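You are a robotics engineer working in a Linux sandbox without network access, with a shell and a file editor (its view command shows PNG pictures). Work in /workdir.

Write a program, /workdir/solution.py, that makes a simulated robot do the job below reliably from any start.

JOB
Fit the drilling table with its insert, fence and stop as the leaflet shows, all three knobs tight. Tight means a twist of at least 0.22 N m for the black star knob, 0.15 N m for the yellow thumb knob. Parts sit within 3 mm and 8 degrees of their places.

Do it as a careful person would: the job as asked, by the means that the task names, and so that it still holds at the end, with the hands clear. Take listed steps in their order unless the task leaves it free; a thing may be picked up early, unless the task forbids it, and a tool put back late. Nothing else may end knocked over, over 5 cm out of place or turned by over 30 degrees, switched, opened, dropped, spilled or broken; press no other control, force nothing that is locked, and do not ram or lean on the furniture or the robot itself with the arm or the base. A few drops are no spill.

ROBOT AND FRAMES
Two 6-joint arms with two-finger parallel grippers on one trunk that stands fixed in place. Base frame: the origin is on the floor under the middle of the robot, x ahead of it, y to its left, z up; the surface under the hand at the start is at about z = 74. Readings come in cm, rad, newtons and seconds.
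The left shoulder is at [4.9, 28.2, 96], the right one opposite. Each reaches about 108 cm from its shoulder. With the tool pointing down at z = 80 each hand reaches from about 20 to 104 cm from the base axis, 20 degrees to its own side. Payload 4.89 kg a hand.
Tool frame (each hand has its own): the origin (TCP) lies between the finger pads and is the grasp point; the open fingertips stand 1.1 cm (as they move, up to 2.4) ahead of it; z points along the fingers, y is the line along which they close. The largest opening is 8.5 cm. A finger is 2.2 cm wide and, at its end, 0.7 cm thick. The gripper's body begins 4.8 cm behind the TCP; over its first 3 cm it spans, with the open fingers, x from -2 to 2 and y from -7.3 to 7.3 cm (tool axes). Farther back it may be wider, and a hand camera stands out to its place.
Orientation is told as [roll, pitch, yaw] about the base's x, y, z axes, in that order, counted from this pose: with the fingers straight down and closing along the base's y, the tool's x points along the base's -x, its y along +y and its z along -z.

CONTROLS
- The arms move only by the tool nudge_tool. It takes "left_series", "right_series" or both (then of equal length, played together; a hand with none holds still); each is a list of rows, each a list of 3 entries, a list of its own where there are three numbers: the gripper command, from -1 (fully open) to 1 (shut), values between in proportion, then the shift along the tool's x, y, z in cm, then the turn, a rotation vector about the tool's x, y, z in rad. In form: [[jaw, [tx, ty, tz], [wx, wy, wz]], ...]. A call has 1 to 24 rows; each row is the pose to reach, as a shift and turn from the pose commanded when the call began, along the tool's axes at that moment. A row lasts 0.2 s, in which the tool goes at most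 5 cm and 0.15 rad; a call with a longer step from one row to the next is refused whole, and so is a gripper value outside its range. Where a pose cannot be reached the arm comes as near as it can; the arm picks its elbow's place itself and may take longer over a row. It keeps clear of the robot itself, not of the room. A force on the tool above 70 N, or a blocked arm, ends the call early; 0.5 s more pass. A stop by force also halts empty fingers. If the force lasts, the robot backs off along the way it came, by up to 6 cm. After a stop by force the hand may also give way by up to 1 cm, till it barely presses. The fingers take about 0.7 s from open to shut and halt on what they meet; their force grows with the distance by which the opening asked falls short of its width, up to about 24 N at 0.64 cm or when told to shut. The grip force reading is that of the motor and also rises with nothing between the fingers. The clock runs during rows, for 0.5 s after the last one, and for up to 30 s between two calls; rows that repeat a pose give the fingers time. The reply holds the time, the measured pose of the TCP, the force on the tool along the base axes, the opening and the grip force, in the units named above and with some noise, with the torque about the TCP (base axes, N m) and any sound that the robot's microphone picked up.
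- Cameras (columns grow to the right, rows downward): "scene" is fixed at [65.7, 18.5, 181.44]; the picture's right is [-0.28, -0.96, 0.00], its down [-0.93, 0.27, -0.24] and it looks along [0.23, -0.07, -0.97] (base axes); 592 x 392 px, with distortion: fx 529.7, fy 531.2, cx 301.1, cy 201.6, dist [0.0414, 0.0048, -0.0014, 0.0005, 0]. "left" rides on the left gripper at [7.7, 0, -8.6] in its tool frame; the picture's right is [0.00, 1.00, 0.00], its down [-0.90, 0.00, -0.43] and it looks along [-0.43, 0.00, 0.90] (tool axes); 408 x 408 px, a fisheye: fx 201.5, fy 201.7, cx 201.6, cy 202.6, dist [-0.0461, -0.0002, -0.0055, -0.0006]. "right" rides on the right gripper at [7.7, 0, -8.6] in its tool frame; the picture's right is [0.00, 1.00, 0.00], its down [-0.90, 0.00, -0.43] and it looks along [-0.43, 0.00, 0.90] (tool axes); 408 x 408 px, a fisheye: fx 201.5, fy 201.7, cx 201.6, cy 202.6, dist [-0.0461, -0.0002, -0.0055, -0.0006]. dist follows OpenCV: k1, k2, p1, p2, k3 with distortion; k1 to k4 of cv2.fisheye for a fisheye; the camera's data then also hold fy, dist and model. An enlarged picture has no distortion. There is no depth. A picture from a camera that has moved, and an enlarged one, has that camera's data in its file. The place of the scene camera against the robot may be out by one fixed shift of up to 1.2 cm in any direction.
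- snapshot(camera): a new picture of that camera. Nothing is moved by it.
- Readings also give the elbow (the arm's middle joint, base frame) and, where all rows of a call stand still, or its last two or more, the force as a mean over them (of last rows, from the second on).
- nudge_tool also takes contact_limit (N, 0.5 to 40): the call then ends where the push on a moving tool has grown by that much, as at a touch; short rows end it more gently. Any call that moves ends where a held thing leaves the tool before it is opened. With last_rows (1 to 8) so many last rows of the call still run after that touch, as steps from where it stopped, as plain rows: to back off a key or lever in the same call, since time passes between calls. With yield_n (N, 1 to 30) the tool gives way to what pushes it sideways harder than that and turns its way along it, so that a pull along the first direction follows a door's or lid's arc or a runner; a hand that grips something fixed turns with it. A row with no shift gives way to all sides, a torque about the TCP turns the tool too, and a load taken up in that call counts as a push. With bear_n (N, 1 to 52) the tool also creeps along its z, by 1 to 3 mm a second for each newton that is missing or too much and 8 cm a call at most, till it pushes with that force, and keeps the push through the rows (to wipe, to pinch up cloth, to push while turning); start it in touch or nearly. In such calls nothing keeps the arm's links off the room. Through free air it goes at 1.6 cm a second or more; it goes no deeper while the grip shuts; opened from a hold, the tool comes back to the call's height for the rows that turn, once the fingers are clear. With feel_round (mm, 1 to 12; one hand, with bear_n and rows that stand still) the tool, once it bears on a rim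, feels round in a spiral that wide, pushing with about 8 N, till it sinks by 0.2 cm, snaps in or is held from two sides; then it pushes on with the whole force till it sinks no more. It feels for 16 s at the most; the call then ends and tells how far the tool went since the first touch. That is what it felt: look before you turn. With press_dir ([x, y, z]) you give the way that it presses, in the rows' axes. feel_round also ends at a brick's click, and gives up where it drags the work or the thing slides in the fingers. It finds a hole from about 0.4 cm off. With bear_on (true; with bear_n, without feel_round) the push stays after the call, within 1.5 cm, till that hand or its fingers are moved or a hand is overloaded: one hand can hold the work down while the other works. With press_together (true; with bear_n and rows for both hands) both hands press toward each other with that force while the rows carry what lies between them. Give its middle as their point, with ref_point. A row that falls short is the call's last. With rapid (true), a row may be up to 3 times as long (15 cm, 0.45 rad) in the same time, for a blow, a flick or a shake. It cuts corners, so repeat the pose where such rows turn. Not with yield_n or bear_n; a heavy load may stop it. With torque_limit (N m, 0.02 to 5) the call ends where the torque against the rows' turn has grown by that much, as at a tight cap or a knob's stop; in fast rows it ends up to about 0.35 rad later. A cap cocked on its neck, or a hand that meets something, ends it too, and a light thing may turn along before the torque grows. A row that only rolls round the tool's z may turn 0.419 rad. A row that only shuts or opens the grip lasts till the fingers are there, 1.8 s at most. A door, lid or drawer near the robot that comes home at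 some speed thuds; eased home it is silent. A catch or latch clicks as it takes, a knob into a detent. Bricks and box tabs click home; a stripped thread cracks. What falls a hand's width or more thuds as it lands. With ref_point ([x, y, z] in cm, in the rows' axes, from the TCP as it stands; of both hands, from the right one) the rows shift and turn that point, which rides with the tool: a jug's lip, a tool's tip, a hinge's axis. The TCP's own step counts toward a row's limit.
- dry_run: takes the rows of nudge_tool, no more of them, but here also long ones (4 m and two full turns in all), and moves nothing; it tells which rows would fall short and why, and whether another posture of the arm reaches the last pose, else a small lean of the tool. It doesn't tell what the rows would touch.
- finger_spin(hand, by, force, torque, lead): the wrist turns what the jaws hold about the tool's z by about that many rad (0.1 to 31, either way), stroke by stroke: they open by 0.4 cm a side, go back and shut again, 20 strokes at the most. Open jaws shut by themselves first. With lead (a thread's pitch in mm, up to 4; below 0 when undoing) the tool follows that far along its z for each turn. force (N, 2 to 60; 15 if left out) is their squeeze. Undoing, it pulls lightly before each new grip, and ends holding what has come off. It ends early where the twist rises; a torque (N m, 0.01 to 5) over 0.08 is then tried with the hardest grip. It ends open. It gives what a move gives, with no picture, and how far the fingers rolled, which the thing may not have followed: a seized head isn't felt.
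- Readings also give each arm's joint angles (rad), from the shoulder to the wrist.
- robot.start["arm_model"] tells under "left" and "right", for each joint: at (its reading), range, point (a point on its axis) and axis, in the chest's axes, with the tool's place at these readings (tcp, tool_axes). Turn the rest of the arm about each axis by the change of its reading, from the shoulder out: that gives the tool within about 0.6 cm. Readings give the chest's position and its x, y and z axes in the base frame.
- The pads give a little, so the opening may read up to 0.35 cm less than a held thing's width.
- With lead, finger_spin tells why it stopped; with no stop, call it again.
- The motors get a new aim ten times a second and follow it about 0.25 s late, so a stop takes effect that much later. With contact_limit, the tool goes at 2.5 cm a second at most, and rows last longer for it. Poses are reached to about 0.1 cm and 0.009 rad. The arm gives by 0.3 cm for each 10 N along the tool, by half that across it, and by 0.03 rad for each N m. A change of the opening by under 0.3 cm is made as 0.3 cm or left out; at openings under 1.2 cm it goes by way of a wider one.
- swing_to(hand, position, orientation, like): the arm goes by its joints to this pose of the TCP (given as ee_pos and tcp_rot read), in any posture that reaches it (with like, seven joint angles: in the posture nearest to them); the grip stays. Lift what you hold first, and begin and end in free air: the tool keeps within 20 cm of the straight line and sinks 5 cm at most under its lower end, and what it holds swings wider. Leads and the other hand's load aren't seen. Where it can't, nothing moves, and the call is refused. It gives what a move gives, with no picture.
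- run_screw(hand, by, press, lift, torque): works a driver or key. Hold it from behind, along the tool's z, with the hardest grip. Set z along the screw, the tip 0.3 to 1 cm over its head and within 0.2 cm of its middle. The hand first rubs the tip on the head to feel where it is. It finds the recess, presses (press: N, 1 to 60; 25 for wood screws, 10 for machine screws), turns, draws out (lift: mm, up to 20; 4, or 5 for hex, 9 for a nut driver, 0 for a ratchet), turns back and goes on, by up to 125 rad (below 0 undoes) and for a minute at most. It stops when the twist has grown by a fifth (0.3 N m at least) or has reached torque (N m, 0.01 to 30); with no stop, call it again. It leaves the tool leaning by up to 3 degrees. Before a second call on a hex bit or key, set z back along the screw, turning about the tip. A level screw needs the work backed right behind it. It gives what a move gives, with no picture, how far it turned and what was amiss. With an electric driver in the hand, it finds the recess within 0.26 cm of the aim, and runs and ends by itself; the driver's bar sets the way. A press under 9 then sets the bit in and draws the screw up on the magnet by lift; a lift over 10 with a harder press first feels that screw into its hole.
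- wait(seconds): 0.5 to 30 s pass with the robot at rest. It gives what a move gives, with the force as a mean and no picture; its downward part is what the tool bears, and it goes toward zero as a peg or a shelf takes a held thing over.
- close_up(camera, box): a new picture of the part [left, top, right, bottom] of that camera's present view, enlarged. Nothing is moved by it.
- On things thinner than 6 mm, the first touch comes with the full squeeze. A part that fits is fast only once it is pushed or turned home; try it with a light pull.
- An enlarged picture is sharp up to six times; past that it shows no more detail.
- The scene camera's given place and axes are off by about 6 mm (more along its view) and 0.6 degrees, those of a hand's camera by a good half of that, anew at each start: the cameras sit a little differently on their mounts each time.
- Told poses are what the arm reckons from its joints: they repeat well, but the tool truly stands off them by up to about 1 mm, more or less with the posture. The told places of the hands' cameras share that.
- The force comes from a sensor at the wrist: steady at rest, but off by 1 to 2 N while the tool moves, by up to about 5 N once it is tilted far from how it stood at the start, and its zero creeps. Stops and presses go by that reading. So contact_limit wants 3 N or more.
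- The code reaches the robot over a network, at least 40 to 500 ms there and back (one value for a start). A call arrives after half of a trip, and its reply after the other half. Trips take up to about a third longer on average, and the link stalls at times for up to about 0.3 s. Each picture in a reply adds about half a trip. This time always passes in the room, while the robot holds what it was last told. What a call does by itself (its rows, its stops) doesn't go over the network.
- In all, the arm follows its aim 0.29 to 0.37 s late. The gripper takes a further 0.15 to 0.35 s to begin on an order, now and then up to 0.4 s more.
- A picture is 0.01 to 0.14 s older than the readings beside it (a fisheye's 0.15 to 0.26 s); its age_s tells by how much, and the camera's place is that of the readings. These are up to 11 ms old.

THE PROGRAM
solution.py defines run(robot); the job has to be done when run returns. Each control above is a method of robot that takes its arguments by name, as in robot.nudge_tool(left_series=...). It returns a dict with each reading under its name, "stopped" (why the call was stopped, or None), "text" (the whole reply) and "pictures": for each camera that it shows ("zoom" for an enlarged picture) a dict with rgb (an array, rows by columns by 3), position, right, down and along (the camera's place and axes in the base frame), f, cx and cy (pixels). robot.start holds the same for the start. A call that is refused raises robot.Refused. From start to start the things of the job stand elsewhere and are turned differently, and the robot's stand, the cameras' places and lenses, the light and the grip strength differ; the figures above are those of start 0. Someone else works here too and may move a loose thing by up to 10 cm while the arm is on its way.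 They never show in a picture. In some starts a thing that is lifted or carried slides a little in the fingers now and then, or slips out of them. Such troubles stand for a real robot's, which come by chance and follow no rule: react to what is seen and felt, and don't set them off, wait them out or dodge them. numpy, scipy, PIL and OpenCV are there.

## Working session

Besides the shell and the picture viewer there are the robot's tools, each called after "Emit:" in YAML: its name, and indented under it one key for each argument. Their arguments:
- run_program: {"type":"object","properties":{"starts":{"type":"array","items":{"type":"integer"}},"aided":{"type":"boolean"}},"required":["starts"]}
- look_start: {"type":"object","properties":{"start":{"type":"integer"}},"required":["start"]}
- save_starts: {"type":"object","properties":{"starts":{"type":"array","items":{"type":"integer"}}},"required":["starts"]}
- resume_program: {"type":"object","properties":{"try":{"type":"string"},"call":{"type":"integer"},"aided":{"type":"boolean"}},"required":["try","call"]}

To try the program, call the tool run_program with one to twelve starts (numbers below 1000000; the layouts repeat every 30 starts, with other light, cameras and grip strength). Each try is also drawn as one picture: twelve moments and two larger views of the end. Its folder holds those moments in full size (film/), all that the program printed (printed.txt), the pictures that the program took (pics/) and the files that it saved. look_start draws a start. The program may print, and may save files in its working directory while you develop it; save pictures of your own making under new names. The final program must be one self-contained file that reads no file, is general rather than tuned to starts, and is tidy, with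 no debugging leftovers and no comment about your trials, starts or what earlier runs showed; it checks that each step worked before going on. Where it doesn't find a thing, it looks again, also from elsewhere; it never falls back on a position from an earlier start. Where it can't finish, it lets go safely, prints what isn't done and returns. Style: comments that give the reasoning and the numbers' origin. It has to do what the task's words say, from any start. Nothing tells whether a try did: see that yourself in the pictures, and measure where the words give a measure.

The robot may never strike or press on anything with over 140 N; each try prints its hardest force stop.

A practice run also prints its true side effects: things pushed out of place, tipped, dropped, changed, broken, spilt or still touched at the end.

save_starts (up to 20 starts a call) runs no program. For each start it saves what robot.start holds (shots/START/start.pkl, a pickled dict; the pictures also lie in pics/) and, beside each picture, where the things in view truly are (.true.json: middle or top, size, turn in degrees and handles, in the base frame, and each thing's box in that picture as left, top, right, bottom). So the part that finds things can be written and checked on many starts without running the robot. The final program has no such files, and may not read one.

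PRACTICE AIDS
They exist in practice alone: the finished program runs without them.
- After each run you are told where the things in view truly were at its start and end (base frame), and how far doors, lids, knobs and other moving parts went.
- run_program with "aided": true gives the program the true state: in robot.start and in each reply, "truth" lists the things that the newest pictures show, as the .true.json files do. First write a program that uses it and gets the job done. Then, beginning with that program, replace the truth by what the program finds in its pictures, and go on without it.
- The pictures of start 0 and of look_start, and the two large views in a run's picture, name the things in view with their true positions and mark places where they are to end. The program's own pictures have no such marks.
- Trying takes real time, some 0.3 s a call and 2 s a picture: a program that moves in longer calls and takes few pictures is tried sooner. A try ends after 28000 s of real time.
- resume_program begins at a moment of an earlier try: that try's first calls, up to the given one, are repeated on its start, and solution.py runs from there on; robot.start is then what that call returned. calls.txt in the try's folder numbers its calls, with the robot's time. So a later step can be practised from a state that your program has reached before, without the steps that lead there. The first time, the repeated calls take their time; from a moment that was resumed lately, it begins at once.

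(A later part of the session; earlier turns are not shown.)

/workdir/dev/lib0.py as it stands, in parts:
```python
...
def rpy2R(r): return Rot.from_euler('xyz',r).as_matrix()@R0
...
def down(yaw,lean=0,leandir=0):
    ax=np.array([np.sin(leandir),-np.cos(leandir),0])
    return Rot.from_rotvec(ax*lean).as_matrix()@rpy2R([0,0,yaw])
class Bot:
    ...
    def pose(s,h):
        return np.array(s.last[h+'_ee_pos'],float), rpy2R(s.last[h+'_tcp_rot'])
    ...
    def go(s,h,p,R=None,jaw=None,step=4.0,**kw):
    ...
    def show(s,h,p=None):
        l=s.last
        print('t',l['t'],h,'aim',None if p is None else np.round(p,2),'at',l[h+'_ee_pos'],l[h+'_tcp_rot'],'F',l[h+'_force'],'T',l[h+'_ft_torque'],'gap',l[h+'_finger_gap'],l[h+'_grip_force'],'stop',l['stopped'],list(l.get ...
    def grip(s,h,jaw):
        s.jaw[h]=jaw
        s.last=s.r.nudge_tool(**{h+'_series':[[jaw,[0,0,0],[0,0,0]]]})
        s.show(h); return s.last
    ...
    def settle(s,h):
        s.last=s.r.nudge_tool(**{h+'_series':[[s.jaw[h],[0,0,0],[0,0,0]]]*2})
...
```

View /workdir/pics/m.png

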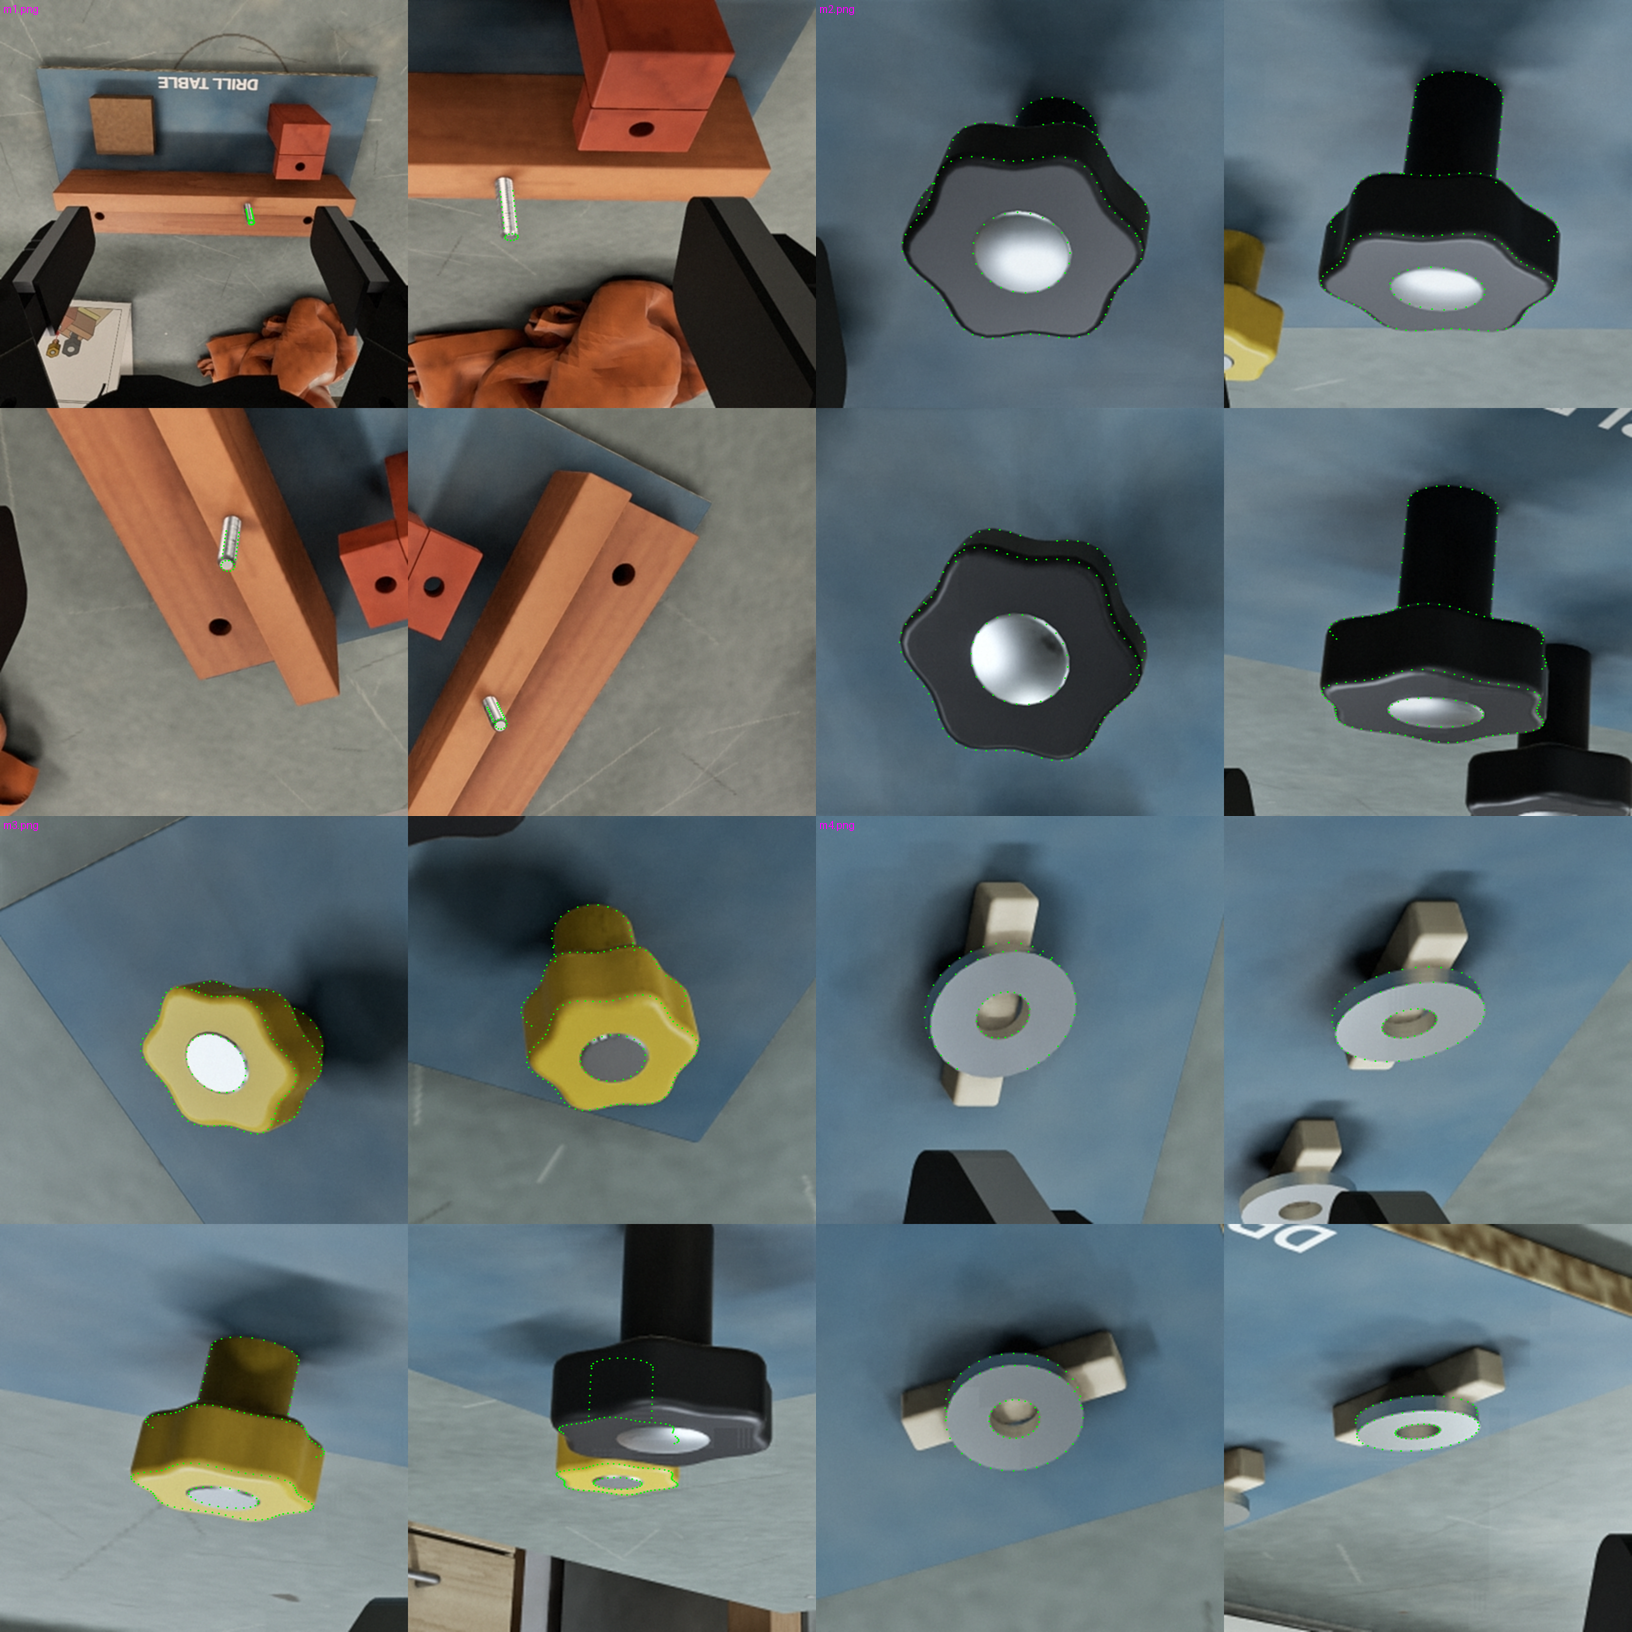

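```bash
cd /workdir; cat > dev/e4.py <<'EOF'
def run(robot):
    b=Bot(robot)
    h='right'
    tgt=np.array([76,8,86.])
    b.go('left',[55,50,100],down(0))
    b.go(h,tgt+[0,0,3],down(0))
    b.go(h,tgt,down(0))
    print('iterate')
    for k in range(4): b.go(h,tgt,down(0))
    b.settle(h); b.show(h); b.last=robot.wait(seconds=2); b.show(h)
    print('raw steps')
    for d in ([.03,0,0],[.03,0,0],[.03,0,0],[-.03,0,0],[-.03,0,0],[-.03,0,0],[0,.03,0],[0,.03,0],[0,.03,0],[0,-.03,0],[0,-.03,0],[0,-.03,0],[0,0,.3],[0,0,.3],[0,0,.3],[0,0,.3],[0,0,-.3],[0,0,-.3],[0,0,-.3],[0,0,-.3]):
        b.last=robot.nudge_tool(right_series=[[-1,d,[0,0,0]]]); print(d,b.last[h+'_ee_pos'],b.last[h+'_tcp_rot'],b.last[h+'_joint angles'])
    for w in ([0,0,.002],[0,0,.002],[0,0,.002],[0,0,-.002],[0,0,-.002],[0,0,-.002],[0,0,-.002],[.003,0,0],[.003,0,0],[-.003,0,0],[-.003,0,0],[-.003,0,0]):
        b.last=robot.nudge_tool(right_series=[[-1,[0,0,0],w]]); print(w,b.last[h+'_ee_pos'],b.last[h+'_tcp_rot'],b.last[h+'_joint angles'])
    for j in (-.8,-.6,-.4,-.2,0,.2,.4,.6,.8,.4,0,-.4):
        b.grip(h,j)
EOF
cat dev/lib0.py dev/e4.py > solution.py
```

```text
(no output)
```

Emit:
run_program:
  starts: [0]
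  aided: true

```text
start 0: the program ran to its end; ended at 61 s after 53 calls; force stops 0; side effects: none; picture: runs/007_start0/film.png
truly, at the start (base frame, cm): drilling table middle [87.6, 7.8, 76.7], turned -86.0 degrees; drilling insert middle [88.8, 34.1, 75.6], turned -92.0 degrees; drilling fence middle [96.9, 40.9, 78.1], turned -92.0 degrees; fence stop middle [89.4, 48.1, 77.5], turned -92.0 degrees; fence washer middle [89.5, -12.5, 75.8], turned -90.0 degrees; fence washer middle [96.5, -12.5, 75.8], turned -90.0 degrees; black star knob middle [96.5, -20.5, 76.9], turned -90.0 degrees; black star knob middle [90.5, -26.0, 76.9], turned -90.0 degrees; yellow thumb knob middle [96.5, -32.0, 76.3], turned -90.0 degrees; knob board middle [93.0, -22.5, 74.8], turned -90.0 degrees
truly, at the end (base frame, cm): drilling table middle [87.6, 7.8, 76.7], turned -86.0 degrees; drilling insert middle [88.8, 34.1, 75.6], turned -92.0 degrees; drilling fence middle [96.9, 40.9, 78.1], turned -92.0 degrees; fence stop middle [89.4, 48.1, 77.5], turned -92.0 degrees; fence washer middle [89.5, -12.5, 75.8], turned -90.0 degrees; fence washer middle [96.5, -12.5, 75.8], turned -90.0 degrees; black star knob middle [96.5, -20.5, 76.9], turned -90.0 degrees; black star knob middle [90.5, -26.0, 76.9], turned -90.0 degrees; yellow thumb knob middle [96.5, -32.0, 76.3], turned -90.0 degrees; knob board middle [93.0, -22.5, 74.8], turned -90.0 degrees; fence board middle [92.5, 41.0, 74.4], turned -92.0 degrees; drilling table leaflet middle [119.7, 10.1, 87.3], turned -95.0 degrees
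 [-0.007, 0.004, 0.0] [0.464, 1.042, 0.0, 0.716, 1.751, 1.576, 0.464]
[0, 0, -0.002] [76.09, 7.99, 85.99] [-0.007, 0.004, 0.0] [0.464, 1.042, 0.0, 0.716, 1.751, 1.576, 0.464]
[0, 0, -0.002] [76.09, 7.99, 85.99] [-0.007, 0.004, 0.0] [0.464, 1.042, 0.0, 0.716, 1.751, 1.576, 0.464]
[0, 0, -0.002] [76.09, 7.99, 85.99] [-0.007, 0.004, 0.0] [0.464, 1.042, 0.0, 0.716, 1.751, 1.576, 0.464]
[0.003, 0, 0] [76.09, 7.99, 85.99] [-0.007, 0.004, 0.0] [0.464, 1.042, 0.0, 0.716, 1.751, 1.576, 0.464]
[0.003, 0, 0] [76.09, 7.99, 85.99] [-0.007, 0.004, 0.0] [0.464, 1.042, 0.0, 0.716, 1.751, 1.576, 0.464]
[-0.003, 0, 0] [76.09, 7.99, 85.99] [-0.007, 0.004, 0.0] [0.464, 1.042, 0.0, 0.716, 1.751, 1.576, 0.464]
[-0.003, 0, 0] [76.09, 7.99, 85.99] [-0.007, 0.004, 0.0] [0.464, 1.042, 0.0, 0.716, 1.751, 1.576, 0.464]
[-0.003, 0, 0] [76.09, 7.99, 85.99] [-0.007, 0.004, 0.0] [0.464, 1.042, 0.0, 0.716, 1.751, 1.576, 0.464]
t 46.1 right aim None at [76.09, 7.98, 86.0] [0.002, 0.0, 0.0] F [-0.1, 0.1, -0.6] T [0.0, 0.0, -0.01] gap 7.71 0.1 stop None []
t 47.5 right aim None at [76.09, 7.98, 85.99] [0.002, 0.0, 0.0] F [0.1, -0.3, -0.7] T [0.05, 0.0, -0.02] gap 6.81 0.0 stop None []
t 48.8 right aim None at [76.09, 7.98, 85.99] [0.002, 0.0, 0.0] F [-0.1, -0.2, -0.5] T [0.03, -0.02, -0.01] gap 6.0 0.1 stop None []
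t 50.2 right aim None at [76.09, 7.98, 85.99] [0.002, 0.0, 0.0] F [-0.4, -0.1, -0.5] T [0.01, -0.06, -0.02] gap 5.13 0.1 stop None []
t 51.5 right aim None at [76.09, 7.98, 85.99] [0.002, 0.0, 0.0] F [-0.3, -0.2, -0.6] T [0.04, -0.05, -0.02] gap 4.2 0.2 stop None []
t 52.9 right aim None at [76.09, 7.98, 85.99] [0.002, 0.0, 0.0] F [-0.2, -0.2, -0.5] T [0.04, -0.03, -0.01] gap 3.39 0.1 stop None []
t 54.3 right aim None at [76.09, 7.98, 85.99] [0.002, 0.0, 0.0] F [0.0, -0.2, -0.7] T [0.04, 0.0, -0.01] gap 2.52 0.1 stop None []
t 55.5 right aim None at [76.09, 7.98, 85.99] [0.002, 0.0, 0.0] F [-0.1, -0.4, -0.5] T [0.07, -0.03, -0.02] gap 1.71 0.1 stop None []
t 56.8 right aim None at [76.09, 7.98, 85.99] [0.002, 0.0, 0.0] F [-0.3, -0.3, -0.6] T [0.04, -0.05, -0.01] gap 0.81 0.0 stop None []
t 58.2 right aim None at [76.09, 7.98, 85.99] [0.002, 0.0, 0.0] F [0.0, -0.2, -0.7] T [0.03, 0.0, -0.02] gap 2.52 0.0 stop None []
t 59.5 right aim None at [76.09, 7.98, 85.99] [0.002, 0.0, 0.0] F [-0.3, -0.2, -0.6] T [0.03, -0.04, -0.01] gap 4.23 0.1 stop None []
t 60.9 right aim None at [76.09, 7.98, 85.99] [0.002, 0.0, 0.0] F [-0.3, -0.2, -0.7] T [0.04, -0.04, -0.01] gap 5.91 0.1 stop None []
```

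```bash
cd /workdir; D=$(ls -d runs/* | tail -1); cat $D/printed.txt | cut -c1-150 | head -44
```

```text
t 2.1 left aim [ 55  50 100] at [54.95, 50.04, 100.03] [-0.004, -0.002, 0.0] F [0.5, -0.4, -0.3] T [0.07, 0.07, 0.02] gap 8.52 0.0 stop None []
t 5.0 right aim [76.  8. 89.] at [75.9, 8.0, 88.97] [-0.002, 0.001, 0.0] F [0.1, 0.1, 0.2] T [0.0, 0.01, -0.02] gap 8.52 0.0 stop None []
t 6.0 right aim [76.  8. 86.] at [76.08, 8.02, 86.0] [0.002, 0.0, 0.0] F [-0.4, 0.0, 0.1] T [0.01, -0.05, 0.0] gap 8.52 0.0 stop None []
iterate
t 6.9 right aim [76.  8. 86.] at [76.01, 8.02, 85.96] [0.002, 0.0, 0.0] F [-0.5, 0.3, -0.4] T [-0.05, -0.08, -0.01] gap 8.52 0.1 stop None []
t 7.9 right aim [76.  8. 86.] at [75.96, 7.92, 85.96] [0.002, 0.0, 0.0] F [-0.6, 0.2, 0.1] T [-0.02, -0.09, -0.01] gap 8.52 0.0 stop None []
t 8.9 right aim [76.  8. 86.] at [75.98, 8.06, 86.07] [0.002, 0.0, 0.0] F [-0.3, 0.5, 0.0] T [-0.09, -0.05, -0.01] gap 8.52 0.1 stop None []
t 9.8 right aim [76.  8. 86.] at [76.08, 8.0, 85.94] [-0.007, 0.004, 0.0] F [-0.5, 0.1, -0.6] T [-0.01, -0.07, -0.01] gap 8.52 0.0 stop None []
t 11.0 right aim None at [76.08, 8.0, 85.95] [-0.007, 0.004, 0.0] F [-0.4, -0.1, -0.3] T [0.01, -0.06, -0.01] gap 8.52 0.2 stop None []
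t 13.7 right aim None at [76.08, 8.0, 85.95] [-0.007, 0.004, 0.0] F [-0.6, -0.1, -0.5] T [0.02, -0.09, -0.01] gap 8.52 0.1 stop None []
raw steps
[0.03, 0, 0] [76.08, 8.0, 85.95] [-0.007, 0.004, 0.0] [0.464, 1.042, 0.0, 0.714, 1.751, 1.576, 0.464]
[0.03, 0, 0] [75.98, 7.95, 85.95] [-0.007, 0.002, 0.0] [0.464, 1.037, 0.0, 0.724, 1.756, 1.576, 0.464]
[0.03, 0, 0] [75.98, 7.94, 85.94] [-0.007, 0.004, 0.0] [0.464, 1.037, 0.0, 0.724, 1.756, 1.576, 0.464]
[-0.03, 0, 0] [75.98, 7.95, 85.94] [-0.007, 0.004, 0.0] [0.464, 1.037, 0.0, 0.724, 1.756, 1.576, 0.464]
[-0.03, 0, 0] [75.98, 7.94, 85.94] [-0.007, 0.004, 0.0] [0.464, 1.037, 0.0, 0.724, 1.756, 1.576, 0.464]
[-0.03, 0, 0] [76.07, 8.0, 85.97] [-0.007, 0.004, 0.0] [0.464, 1.042, 0.0, 0.716, 1.751, 1.576, 0.464]
[0, 0.03, 0] [76.07, 8.0, 85.98] [-0.007, 0.004, 0.0] [0.464, 1.042, 0.0, 0.716, 1.751, 1.576, 0.464]
[0, 0.03, 0] [76.07, 8.0, 85.98] [-0.007, 0.004, 0.0] [0.464, 1.042, 0.0, 0.716, 1.751, 1.576, 0.464]
[0, 0.03, 0] [76.07, 8.0, 85.98] [-0.007, 0.004, 0.0] [0.464, 1.042, 0.0, 0.716, 1.751, 1.576, 0.464]
[0, -0.03, 0] [76.07, 8.0, 85.98] [-0.007, 0.004, 0.0] [0.464, 1.042, 0.0, 0.716, 1.751, 1.576, 0.464]
[0, -0.03, 0] [76.07, 8.0, 85.98] [-0.007, 0.004, 0.0] [0.464, 1.042, 0.0, 0.716, 1.751, 1.576, 0.464]
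[0, -0.03, 0] [76.07, 8.0, 85.98] [-0.007, 0.004, 0.0] [0.464, 1.042, 0.0, 0.716, 1.751, 1.576, 0.464]
[0, 0, 0.3] [76.08, 8.01, 85.67] [-0.007, 0.004, 0.0] [0.464, 1.044, 0.0, 0.719, 1.756, 1.576, 0.464]
[0, 0, 0.3] [76.11, 8.0, 85.37] [-0.007, 0.004, 0.0] [0.464, 1.045, 0.0, 0.723, 1.763, 1.576, 0.464]
[0, 0, 0.3] [76.1, 8.01, 85.07] [-0.007, 0.002, 0.0] [0.464, 1.047, 0.0, 0.726, 1.768, 1.576, 0.464]
[0, 0, 0.3] [76.1, 8.02, 84.76] [-0.007, 0.002, 0.0] [0.464, 1.051, 0.0, 0.73, 1.773, 1.576, 0.464]
[0, 0, -0.3] [76.09, 7.99, 85.1] [-0.007, 0.004, 0.0] [0.464, 1.047, 0.0, 0.726, 1.768, 1.576, 0.464]
[0, 0, -0.3] [76.08, 7.99, 85.39] [-0.007, 0.004, 0.0] [0.464, 1.045, 0.0, 0.723, 1.763, 1.576, 0.464]
[0, 0, -0.3] [76.09, 8.0, 85.68] [-0.007, 0.002, 0.0] [0.464, 1.044, 0.0, 0.719, 1.756, 1.576, 0.464]
[0, 0, -0.3] [76.1, 7.99, 86.0] [-0.007, 0.002, 0.0] [0.464, 1.042, 0.0, 0.716, 1.751, 1.576, 0.464]
[0, 0, 0.002] [76.09, 7.99, 85.99] [-0.007, 0.004, 0.0] [0.464, 1.042, 0.0, 0.716, 1.751, 1.576, 0.464]
[0, 0, 0.002] [76.09, 7.99, 85.99] [-0.007, 0.004, 0.0] [0.464, 1.042, 0.0, 0.716, 1.751, 1.576, 0.464]
[0, 0, 0.002] [76.09, 7.99, 85.99] [-0.007, 0.004, 0.0] [0.464, 1.042, 0.0, 0.716, 1.751, 1.576, 0.464]
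[0, 0, -0.002] [76.09, 7.99, 85.99] [-0.007, 0.004, 0.0] [0.464, 1.042, 0.0, 0.716, 1.751, 1.576, 0.464]
[0, 0, -0.002] [76.09, 7.99, 85.99] [-0.007, 0.004, 0.0] [0.464, 1.042, 0.0, 0.716, 1.751, 1.576, 0.464]
[0, 0, -0.002] [76.09, 7.99, 85.99] [-0.007, 0.004, 0.0] [0.464, 1.042, 0.0, 0.716, 1.751, 1.576, 0.464]
[0, 0, -0.002] [76.09, 7.99, 85.99] [-0.007, 0.004, 0.0] [0.464, 1.042, 0.0, 0.716, 1.751, 1.576, 0.464]
[0.003, 0, 0] [76.09, 7.99, 85.99] [-0.007, 0.004, 0.0] [0.464, 1.042, 0.0, 0.716, 1.751, 1.576, 0.464]
[0.003, 0, 0] [76.09, 7.99, 85.99] [-0.007, 0.004, 0.0] [0.464, 1.042, 0.0, 0.716, 1.751, 1.576, 0.464]
[-0.003, 0, 0] [76.09, 7.99, 85.99] [-0.007, 0.004, 0.0] [0.464, 1.042, 0.0, 0.716, 1.751, 1.576, 0.464]
[-0.003, 0, 0] [76.09, 7.99, 85.99] [-0.007, 0.004, 0.0] [0.464, 1.042, 0.0, 0.716, 1.751, 1.576, 0.464]
[-0.003, 0, 0] [76.09, 7.99, 85.99] [-0.007, 0.004, 0.0] [0.464, 1.042, 0.0, 0.716, 1.751, 1.576, 0.464]
t 46.1 right aim None at [76.09, 7.98, 86.0] [0.002, 0.0, 0.0] F [-0.1, 0.1, -0.6] T [0.0, 0.0, -0.01] gap 7.71 0.1 stop None []
```

```bash
cd /workdir; cat > dev/e5.py <<'EOF'
def run(robot):
    b=Bot(robot)
    h='right'
    b.go('left',[55,50,100],down(0))
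    cmd=list(b.pose(h))
    def path(poses,jaw=-1):
        rows=[[jaw,list(map(float,cmd[1].T@(p-cmd[0]))),list(map(float,Rot.from_matrix(cmd[1].T@R).as_rotvec()))] for p,R in poses]
        b.last=robot.nudge_tool(right_series=rows); cmd[:]=poses[-1]
        p,R=b.pose(h)
        return np.round(p-cmd[0],2),np.round(Rot.from_matrix(R@cmd[1].T).as_rotvec(),3)
    def line(p,R):
        n=int(max(1,np.ceil(np.linalg.norm(p-cmd[0])/4),np.ceil(Rot.from_matrix(cmd[1].T@R).magnitude()/.13)))
        w=Rot.from_matrix(cmd[1].T@R).as_rotvec()
        return [(cmd[0]+(p-cmd[0])*k/n,cmd[1]@Rot.from_rotvec(w*k/n).as_matrix()) for k in range(1,n+1)]
    rng=np.random.default_rng(0)
    for base in ([76,8,86.],[90,-20,84]):
        print('long',*path(line(np.array(base,float),down(0))))
        for mode in ('plain','z','z+yaw','z+yaw big','z+pitch'):
            for k in range(4):
                p=base+rng.normal(0,.1,3); R=Rot.from_rotvec(rng.normal(0,.004,3)).as_matrix()@down(0)
                pre={'plain':[], 'z':[(p+[0,0,.4],R)], 'z+yaw':[(p+[0,0,.4],R@Rot.from_rotvec([0,0,.025]).as_matrix())],'z+yaw big':[(p+[0,0,.8],R@Rot.from_rotvec([0,0,.05]).as_matrix())], 'z+pitch':[(p+[0,0,.4],R@Rot.from_rotvec([0,.025,0]).as_matrix())]}[mode]
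                print(mode,*path(pre+[(p,R)]))
        p,R=cmd
        print('down',*path([(p+[0,0,-1],R)]))
        print('down',*path([(p+[0,0,-2],R)]))
        print('down',*path([(p+[0,0,-2-.1*k],R) for k in range(1,6)]))
        print('hold',*path([tuple(cmd)]))
EOF
cat dev/lib0.py dev/e5.py > solution.py
```

```text
(no output)
```

Emit:
run_program:
  starts: [0]
  aided: true

```text
start 0: the program ran to its end; ended at 62 s after 51 calls; force stops 0; side effects: none; picture: runs/008_start0/film.png
truly, at the start (base frame, cm): drilling table middle [87.6, 7.8, 76.7], turned -86.0 degrees; drilling insert middle [88.8, 34.1, 75.6], turned -92.0 degrees; drilling fence middle [96.9, 40.9, 78.1], turned -92.0 degrees; fence stop middle [89.4, 48.1, 77.5], turned -92.0 degrees; fence washer middle [89.5, -12.5, 75.8], turned -90.0 degrees; fence washer middle [96.5, -12.5, 75.8], turned -90.0 degrees; black star knob middle [96.5, -20.5, 76.9], turned -90.0 degrees; black star knob middle [90.5, -26.0, 76.9], turned -90.0 degrees; yellow thumb knob middle [96.5, -32.0, 76.3], turned -90.0 degrees; knob board middle [93.0, -22.5, 74.8], turned -90.0 degrees
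truly, at the end (base frame, cm): drilling table middle [87.6, 7.8, 76.7], turned -86.0 degrees; drilling insert middle [88.8, 34.1, 75.6], turned -92.0 degrees; drilling fence middle [96.9, 40.9, 78.1], turned -92.0 degrees; fence stop middle [89.4, 48.1, 77.5], turned -92.0 degrees; fence washer middle [89.5, -12.5, 75.8], turned -90.0 degrees; fence washer middle [96.5, -12.5, 75.8], turned -90.0 degrees; black star knob middle [96.5, -20.5, 76.9], turned -90.0 degrees; black star knob middle [90.5, -26.0, 76.9], turned -90.0 degrees; yellow thumb knob middle [96.5, -32.0, 76.3], turned -90.0 degrees; knob board middle [93.0, -22.5, 74.8], turned -90.0 degrees; drilling table leaflet middle [119.7, 10.1, 87.3], turned -95.0 degrees
6, -0.4, -0.3] T [0.06, 0.08, 0.01] gap 8.52 0.0 stop None []
long [-0.04 -0.03 -0.07] [-0.002  0.001  0.   ]
plain [-0.03 -0.03 -0.02] [ 0.002  0.002 -0.001]
plain [-0.03 -0.03 -0.03] [-0.005 -0.003 -0.   ]
plain [-0.02 -0.07 -0.05] [-0.004 -0.003  0.001]
plain [-0.03 -0.06 -0.09] [-0.005 -0.004 -0.001]
z [ 0.02 -0.09 -0.06] [-0.003 -0.003 -0.001]
z [-0.01  0.01 -0.06] [ 0.001  0.001 -0.001]
z [-0.03 -0.02 -0.04] [-0.006 -0.002  0.003]
z [-0.   -0.05 -0.04] [-0.004 -0.001  0.001]
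z+yaw [-0.   -0.04 -0.06] [-0.002  0.    -0.001]
z+yaw [ 0.02 -0.05 -0.  ] [-0.002 -0.    -0.002]
z+yaw [-0.01 -0.   -0.06] [-0.     0.005  0.   ]
z+yaw [ 0.   -0.09 -0.05] [-0.003 -0.002  0.   ]
z+yaw big [-0.06 -0.06 -0.04] [ 0.    -0.     0.001]
z+yaw big [-0.   -0.01 -0.04] [-0.    -0.003 -0.001]
z+yaw big [-0.   -0.05  0.01] [0.002 0.003 0.002]
z+yaw big [-0.03  0.   -0.03] [ 0.003  0.001 -0.002]
z+pitch [-0.01 -0.04 -0.07] [-0.001 -0.    -0.002]
z+pitch [ 0.01 -0.07  0.02] [-0.002  0.001 -0.001]
z+pitch [-0.02 -0.01 -0.01] [ 0.004 -0.002  0.001]
z+pitch [-0.02 -0.07  0.03] [ 0.003 -0.001 -0.003]
down [-0.04 -0.04 -0.04] [ 0.003 -0.001 -0.003]
down [ 0.01 -0.03 -0.04] [ 0.003 -0.003 -0.003]
down [ 0.   -0.05 -0.05] [ 0.003 -0.001 -0.003]
hold [ 0.   -0.05 -0.04] [ 0.003 -0.003 -0.003]
long [-0.04 -0.02 -0.01] [0.007 0.002 0.002]
plain [-0.01 -0.05 -0.05] [0.003 0.005 0.005]
plain [-0.02 -0.01 -0.02] [-0.001 -0.001  0.001]
plain [-0.02 -0.03  0.02] [ 0.001 -0.006 -0.003]
plain [ 0.05 -0.04 -0.03] [0.003 0.001 0.   ]
z [-0.04  0.04  0.02] [-0.005 -0.002 -0.002]
z [ 0.03 -0.07  0.  ] [-0.002  0.     0.001]
z [-0.01  0.01  0.05] [-0.002  0.001  0.004]
z [0.   0.01 0.05] [-0.004 -0.     0.001]
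z+yaw [ 0.04 -0.02 -0.01] [-0.003 -0.004  0.004]
z+yaw [-0.    0.01 -0.  ] [-0.001 -0.    -0.001]
z+yaw [-0.01 -0.01 -0.05] [-0.002 -0.003 -0.   ]
z+yaw [ 0.01 -0.04  0.02] [-0.     0.001  0.002]
z+yaw big [-0.01 -0.02 -0.  ] [ 0.     0.    -0.001]
z+yaw big [-0.01 -0.03  0.08] [ 0.    -0.001 -0.001]
z+yaw big [ 0.02 -0.04  0.05] [-0.006 -0.005 -0.001]
z+yaw big [-0.   -0.07  0.07] [-0.     0.001 -0.001]
z+pitch [-0.03 -0.06 -0.02] [-0.     0.002  0.003]
z+pitch [-0.02 -0.05  0.  ] [0.001 0.003 0.003]
z+pitch [ 0.03 -0.07  0.08] [-0.005 -0.001 -0.004]
z+pitch [-0.01 -0.02  0.05] [-0.     0.     0.001]
down [-0.03 -0.07 -0.01] [-0.     0.002  0.001]
down [-0.03 -0.06  0.02] [-0.     0.     0.001]
down [-0.   -0.04 -0.01] [-0.     0.002  0.001]
hold [ 0.01 -0.04 -0.  ] [-0.     0.002  0.001]
```

```bash
cd /workdir; D=$(ls -d runs/* | tail -1); cat $D/printed.txt | cut -c1-150 | head -22
```

```text
t 2.1 left aim [ 55  50 100] at [54.95, 50.01, 100.02] [-0.004, -0.002, 0.0] F [0.6, -0.4, -0.3] T [0.06, 0.08, 0.01] gap 8.52 0.0 stop None []
long [-0.04 -0.03 -0.07] [-0.002  0.001  0.   ]
plain [-0.03 -0.03 -0.02] [ 0.002  0.002 -0.001]
plain [-0.03 -0.03 -0.03] [-0.005 -0.003 -0.   ]
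plain [-0.02 -0.07 -0.05] [-0.004 -0.003  0.001]
plain [-0.03 -0.06 -0.09] [-0.005 -0.004 -0.001]
z [ 0.02 -0.09 -0.06] [-0.003 -0.003 -0.001]
z [-0.01  0.01 -0.06] [ 0.001  0.001 -0.001]
z [-0.03 -0.02 -0.04] [-0.006 -0.002  0.003]
z [-0.   -0.05 -0.04] [-0.004 -0.001  0.001]
z+yaw [-0.   -0.04 -0.06] [-0.002  0.    -0.001]
z+yaw [ 0.02 -0.05 -0.  ] [-0.002 -0.    -0.002]
z+yaw [-0.01 -0.   -0.06] [-0.     0.005  0.   ]
z+yaw [ 0.   -0.09 -0.05] [-0.003 -0.002  0.   ]
z+yaw big [-0.06 -0.06 -0.04] [ 0.    -0.     0.001]
z+yaw big [-0.   -0.01 -0.04] [-0.    -0.003 -0.001]
z+yaw big [-0.   -0.05  0.01] [0.002 0.003 0.002]
z+yaw big [-0.03  0.   -0.03] [ 0.003  0.001 -0.002]
z+pitch [-0.01 -0.04 -0.07] [-0.001 -0.    -0.002]
z+pitch [ 0.01 -0.07  0.02] [-0.002  0.001 -0.001]
z+pitch [-0.02 -0.01 -0.01] [ 0.004 -0.002  0.001]
z+pitch [-0.02 -0.07  0.03] [ 0.003 -0.001 -0.003]
```

```bash
cd /workdir; python3 - <<'EOF'
s=open('dev/e5.py').read()
s=s[:s.index("    rng=")]+'''
    p0=np.array([76,8,86.])
    print('long',*path(line(p0,down(0))))
    def S(name,f,n):
        print(name)
        for k in list(range(1,n+1))+list(range(n-1,-1,-1)):
            e=path(f(k)); print('  ',k,*e,b.last[h+'_joint angles'])
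    S('x with jog',lambda k:[(p0+[.02*k,0,.3],down(0)),(p0+[.02*k,0,0],down(0))],6)
    S('y with jog',lambda k:[(p0+[0,.02*k,.3],down(0)),(p0+[0,.02*k,0],down(0))],6)
    S('yaw with jog',lambda k:[(p0+[0,0,.3],down(.002*k)),(p0,down(.002*k))],6)
    S('roll with jog',lambda k:[(p0+[0,0,.3],rpy2R([.003*k,0,0])),(p0,rpy2R([.003*k,0,0]))],5)
    S('yaw with kick',lambda k:[(p0,down(.002*k+.04)),(p0,down(.002*k))],4)
'''
open('dev/e6.py','w').write(s)
EOF
cat dev/lib0.py dev/e6.py > solution.py
```

```text
(no output)
```

Emit:
run_program:
  starts: [0]
  aided: true

```text
start 0: the program ran to its end; ended at 68 s after 56 calls; force stops 0; side effects: none; picture: runs/009_start0/film.png
truly, at the start (base frame, cm): drilling table middle [87.6, 7.8, 76.7], turned -86.0 degrees; drilling insert middle [88.8, 34.1, 75.6], turned -92.0 degrees; drilling fence middle [96.9, 40.9, 78.1], turned -92.0 degrees; fence stop middle [89.4, 48.1, 77.5], turned -92.0 degrees; fence washer middle [89.5, -12.5, 75.8], turned -90.0 degrees; fence washer middle [96.5, -12.5, 75.8], turned -90.0 degrees; black star knob middle [96.5, -20.5, 76.9], turned -90.0 degrees; black star knob middle [90.5, -26.0, 76.9], turned -90.0 degrees; yellow thumb knob middle [96.5, -32.0, 76.3], turned -90.0 degrees; knob board middle [93.0, -22.5, 74.8], turned -90.0 degrees
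truly, at the end (base frame, cm): drilling table middle [87.6, 7.8, 76.7], turned -86.0 degrees; drilling insert middle [88.8, 34.1, 75.6], turned -92.0 degrees; drilling fence middle [96.9, 40.9, 78.1], turned -92.0 degrees; fence stop middle [89.4, 48.1, 77.5], turned -92.0 degrees; fence washer middle [89.5, -12.5, 75.8], turned -90.0 degrees; fence washer middle [96.5, -12.5, 75.8], turned -90.0 degrees; black star knob middle [96.5, -20.5, 76.9], turned -90.0 degrees; black star knob middle [90.5, -26.0, 76.9], turned -90.0 degrees; yellow thumb knob middle [96.5, -32.0, 76.3], turned -90.0 degrees; knob board middle [93.0, -22.5, 74.8], turned -90.0 degrees; fence board middle [92.5, 41.0, 74.4], turned -92.0 degrees; drilling table leaflet middle [119.7, 10.1, 87.3], turned -95.0 degrees
 1.569, 0.454]
   5 [ 0.01 -0.06 -0.01] [ 0.002  0.    -0.001] [0.463, 1.033, 0.0, 0.733, 1.766, 1.569, 0.454]
   6 [ 0.   -0.07 -0.03] [ 0.002  0.    -0.003] [0.463, 1.031, 0.0, 0.735, 1.768, 1.569, 0.454]
   5 [ 0.01 -0.06 -0.1 ] [ 0.002  0.    -0.001] [0.463, 1.033, 0.0, 0.735, 1.768, 1.569, 0.454]
   4 [ 0.01 -0.06 -0.09] [0.002 0.    0.001] [0.463, 1.033, 0.0, 0.735, 1.768, 1.569, 0.454]
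   3 [ 0.01 -0.06 -0.1 ] [0.002 0.    0.003] [0.463, 1.033, 0.0, 0.735, 1.768, 1.569, 0.454]
   2 [ 0.01 -0.05  0.  ] [0.002 0.    0.005] [0.463, 1.031, 0.0, 0.735, 1.766, 1.569, 0.454]
   1 [ 0.01 -0.05 -0.04] [ 0.002  0.    -0.002] [0.463, 1.033, 0.0, 0.735, 1.766, 1.569, 0.463]
   0 [ 0.   -0.06 -0.09] [0.002 0.    0.   ] [0.463, 1.033, 0.0, 0.735, 1.768, 1.569, 0.463]
roll with jog
   1 [ 0.01 -0.07  0.03] [-0.001  0.     0.   ] [0.463, 1.031, 0.0, 0.735, 1.766, 1.569, 0.463]
   2 [ 0.01 -0.07 -0.02] [-0.004  0.     0.   ] [0.463, 1.033, 0.0, 0.735, 1.766, 1.569, 0.463]
   3 [ 0.   -0.06 -0.06] [-0.    -0.002 -0.   ] [0.461, 1.028, 0.0, 0.747, 1.78, 1.564, 0.461]
   4 [-0.05 -0.03 -0.06] [-0.001 -0.002 -0.   ] [0.463, 1.026, 0.0, 0.75, 1.782, 1.564, 0.461]
   5 [-0.04 -0.03 -0.03] [-0.006 -0.002 -0.   ] [0.461, 1.026, 0.0, 0.749, 1.78, 1.564, 0.461]
   4 [-0.04 -0.03 -0.06] [-0.003 -0.002 -0.   ] [0.461, 1.026, 0.0, 0.749, 1.78, 1.564, 0.461]
   3 [-0.03 -0.03 -0.06] [-0.    -0.002 -0.   ] [0.461, 1.026, 0.0, 0.749, 1.78, 1.564, 0.461]
   2 [-0.03 -0.03 -0.04] [ 0.003 -0.002  0.   ] [0.461, 1.026, 0.0, 0.747, 1.78, 1.564, 0.461]
   1 [-0.03 -0.02 -0.07] [-0.001  0.     0.   ] [0.464, 1.031, 0.0, 0.735, 1.768, 1.569, 0.463]
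   0 [-0.02 -0.02 -0.07] [0.002 0.    0.   ] [0.464, 1.031, 0.0, 0.735, 1.768, 1.569, 0.463]
yaw with kick
   1 [-0.02 -0.02 -0.06] [0.002 0.    0.002] [0.464, 1.031, 0.0, 0.735, 1.768, 1.569, 0.459]
   2 [-0.02 -0.02 -0.06] [0.002 0.    0.   ] [0.464, 1.031, 0.0, 0.735, 1.768, 1.569, 0.461]
   3 [-0.02 -0.02 -0.06] [0.001 0.    0.001] [0.463, 1.031, 0.0, 0.735, 1.768, 1.569, 0.456]
   4 [-0.02 -0.02 -0.06] [0.001 0.    0.001] [0.463, 1.031, 0.0, 0.735, 1.768, 1.569, 0.456]
   3 [-0.02 -0.02 -0.06] [ 0.002  0.    -0.001] [0.463, 1.031, 0.0, 0.735, 1.768, 1.569, 0.457]
   2 [-0.02 -0.03 -0.06] [0.002 0.    0.   ] [0.463, 1.031, 0.0, 0.735, 1.768, 1.569, 0.461]
   1 [-0.02 -0.03 -0.06] [0.002 0.    0.002] [0.463, 1.031, 0.0, 0.735, 1.768, 1.569, 0.459]
   0 [-0.02 -0.03 -0.07] [ 0.002 -0.    -0.001] [0.463, 1.031, 0.0, 0.735, 1.768, 1.569, 0.464]
```

```bash
cd /workdir; D=$(ls -d runs/* | tail -1); cat $D/printed.txt | cut -c1-150 | head -42
```

```text
t 2.1 left aim [ 55  50 100] at [54.95, 50.04, 100.03] [-0.004, -0.002, 0.0] F [0.5, -0.4, -0.3] T [0.07, 0.07, 0.02] gap 8.52 0.0 stop None []
long [-0.1   0.   -0.02] [-0.002  0.001  0.   ]
x with jog
   1 [-0.03 -0.03 -0.04] [0.001 0.    0.   ] [0.463, 1.033, 0.0, 0.735, 1.768, 1.569, 0.463]
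   2 [-0.05 -0.02 -0.03] [0.001 0.    0.   ] [0.463, 1.033, 0.0, 0.735, 1.768, 1.569, 0.463]
   3 [-0.07 -0.02 -0.03] [0.001 0.    0.   ] [0.463, 1.033, 0.0, 0.735, 1.768, 1.569, 0.463]
   4 [ 0.02 -0.07 -0.01] [0.001 0.    0.   ] [0.463, 1.035, 0.0, 0.73, 1.765, 1.569, 0.463]
   5 [ 0.03  0.02 -0.08] [0.001 0.    0.   ] [0.463, 1.037, 0.0, 0.726, 1.763, 1.569, 0.463]
   6 [ 0.01  0.01 -0.04] [0.001 0.    0.   ] [0.463, 1.037, 0.0, 0.726, 1.763, 1.569, 0.463]
   5 [ 0.03  0.01 -0.05] [0.001 0.    0.   ] [0.463, 1.037, 0.0, 0.726, 1.763, 1.569, 0.463]
   4 [ 0.06  0.01 -0.09] [0.001 0.    0.   ] [0.463, 1.037, 0.0, 0.726, 1.763, 1.569, 0.463]
   3 [-0.03  0.03 -0.03] [0.001 0.    0.   ] [0.464, 1.035, 0.0, 0.73, 1.765, 1.569, 0.464]
   2 [-0.02  0.04 -0.04] [0.001 0.    0.   ] [0.464, 1.035, 0.0, 0.73, 1.765, 1.569, 0.464]
   1 [ 0.01  0.04 -0.08] [0.001 0.    0.   ] [0.464, 1.035, 0.0, 0.731, 1.766, 1.569, 0.464]
   0 [ 0.01 -0.04 -0.09] [0.001 0.    0.   ] [0.463, 1.033, 0.0, 0.735, 1.768, 1.569, 0.463]
y with jog
   1 [ 0.03 -0.04 -0.01] [0.001 0.    0.   ] [0.463, 1.033, 0.0, 0.733, 1.766, 1.569, 0.463]
   2 [ 0.03  0.01 -0.04] [0.001 0.    0.   ] [0.464, 1.035, 0.0, 0.73, 1.765, 1.569, 0.464]
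   3 [-0.05  0.01 -0.07] [0.001 0.    0.   ] [0.464, 1.033, 0.0, 0.733, 1.768, 1.569, 0.464]
   4 [-0.05 -0.01 -0.02] [0.001 0.    0.   ] [0.464, 1.033, 0.0, 0.733, 1.766, 1.569, 0.464]
   5 [-0.04 -0.03 -0.05] [0.001 0.    0.   ] [0.464, 1.033, 0.0, 0.733, 1.766, 1.569, 0.464]
   6 [-0.04 -0.06 -0.06] [0.001 0.    0.   ] [0.464, 1.033, 0.0, 0.733, 1.766, 1.569, 0.464]
   5 [-0.04 -0.04 -0.08] [0.001 0.    0.   ] [0.464, 1.033, 0.0, 0.733, 1.766, 1.569, 0.464]
   4 [-0.04 -0.02 -0.08] [0.001 0.    0.   ] [0.464, 1.033, 0.0, 0.733, 1.766, 1.569, 0.464]
   3 [-0.04  0.   -0.08] [0.001 0.    0.   ] [0.464, 1.033, 0.0, 0.733, 1.766, 1.569, 0.464]
   2 [-0.04  0.02 -0.07] [0.001 0.    0.   ] [0.464, 1.033, 0.0, 0.733, 1.766, 1.569, 0.464]
   1 [-0.04  0.04 -0.07] [0.001 0.    0.   ] [0.464, 1.033, 0.0, 0.733, 1.766, 1.569, 0.464]
   0 [-0.02 -0.04 -0.02] [0.001 0.    0.   ] [0.463, 1.031, 0.0, 0.735, 1.768, 1.569, 0.463]
yaw with jog
   1 [-0.01 -0.06 -0.06] [ 0.001  0.    -0.002] [0.463, 1.031, 0.0, 0.735, 1.768, 1.569, 0.463]
   2 [-0.01 -0.06 -0.07] [ 0.001  0.    -0.004] [0.463, 1.033, 0.0, 0.735, 1.768, 1.569, 0.463]
   3 [ 0.   -0.05 -0.09] [0.002 0.    0.003] [0.463, 1.033, 0.0, 0.735, 1.768, 1.569, 0.454]
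   4 [ 0.01 -0.06  0.  ] [0.002 0.    0.001] [0.463, 1.033, 0.0, 0.733, 1.766, 1.569, 0.454]
   5 [ 0.01 -0.06 -0.01] [ 0.002  0.    -0.001] [0.463, 1.033, 0.0, 0.733, 1.766, 1.569, 0.454]
   6 [ 0.   -0.07 -0.03] [ 0.002  0.    -0.003] [0.463, 1.031, 0.0, 0.735, 1.768, 1.569, 0.454]
   5 [ 0.01 -0.06 -0.1 ] [ 0.002  0.    -0.001] [0.463, 1.033, 0.0, 0.735, 1.768, 1.569, 0.454]
   4 [ 0.01 -0.06 -0.09] [0.002 0.    0.001] [0.463, 1.033, 0.0, 0.735, 1.768, 1.569, 0.454]
   3 [ 0.01 -0.06 -0.1 ] [0.002 0.    0.003] [0.463, 1.033, 0.0, 0.735, 1.768, 1.569, 0.454]
   2 [ 0.01 -0.05  0.  ] [0.002 0.    0.005] [0.463, 1.031, 0.0, 0.735, 1.766, 1.569, 0.454]
   1 [ 0.01 -0.05 -0.04] [ 0.002  0.    -0.002] [0.463, 1.033, 0.0, 0.735, 1.766, 1.569, 0.463]
   0 [ 0.   -0.06 -0.09] [0.002 0.    0.   ] [0.463, 1.033, 0.0, 0.735, 1.768, 1.569, 0.463]
roll with jog
```

```bash
cd /workdir; python3 - <<'EOF'
s=open('dev/e5.py').read()
s=s[:s.index("    rng=")]+'''
    p0=np.array([76,8,86.])
    print('long',*path(line(p0,down(0))))
    rng=np.random.default_rng(1)
    for name,kick,hold in (('0.3',[.3,.15,.3],0),('0.6',[.6,.3,.6],0),('1.5',[1.5,.7,1.5],0),('0.6 hold',[.6,.3,.6],2),('-0.6',[-.6,-.3,.6],0),('x only',[.6,0,0],0),('y only',[0,.6,0],0)):
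        print(name)
        for k in range(7):
            p=p0+(rng.normal(0,.1,3) if k>2 else 0)
            e=path([(p+kick,down(0))]*(1+hold)+[(p,down(0))]); print('  ',k,*e)
'''
open('dev/e6.py','w').write(s)
EOF
cat dev/lib0.py dev/e6.py > solution.py
```

```text
(no output)
```

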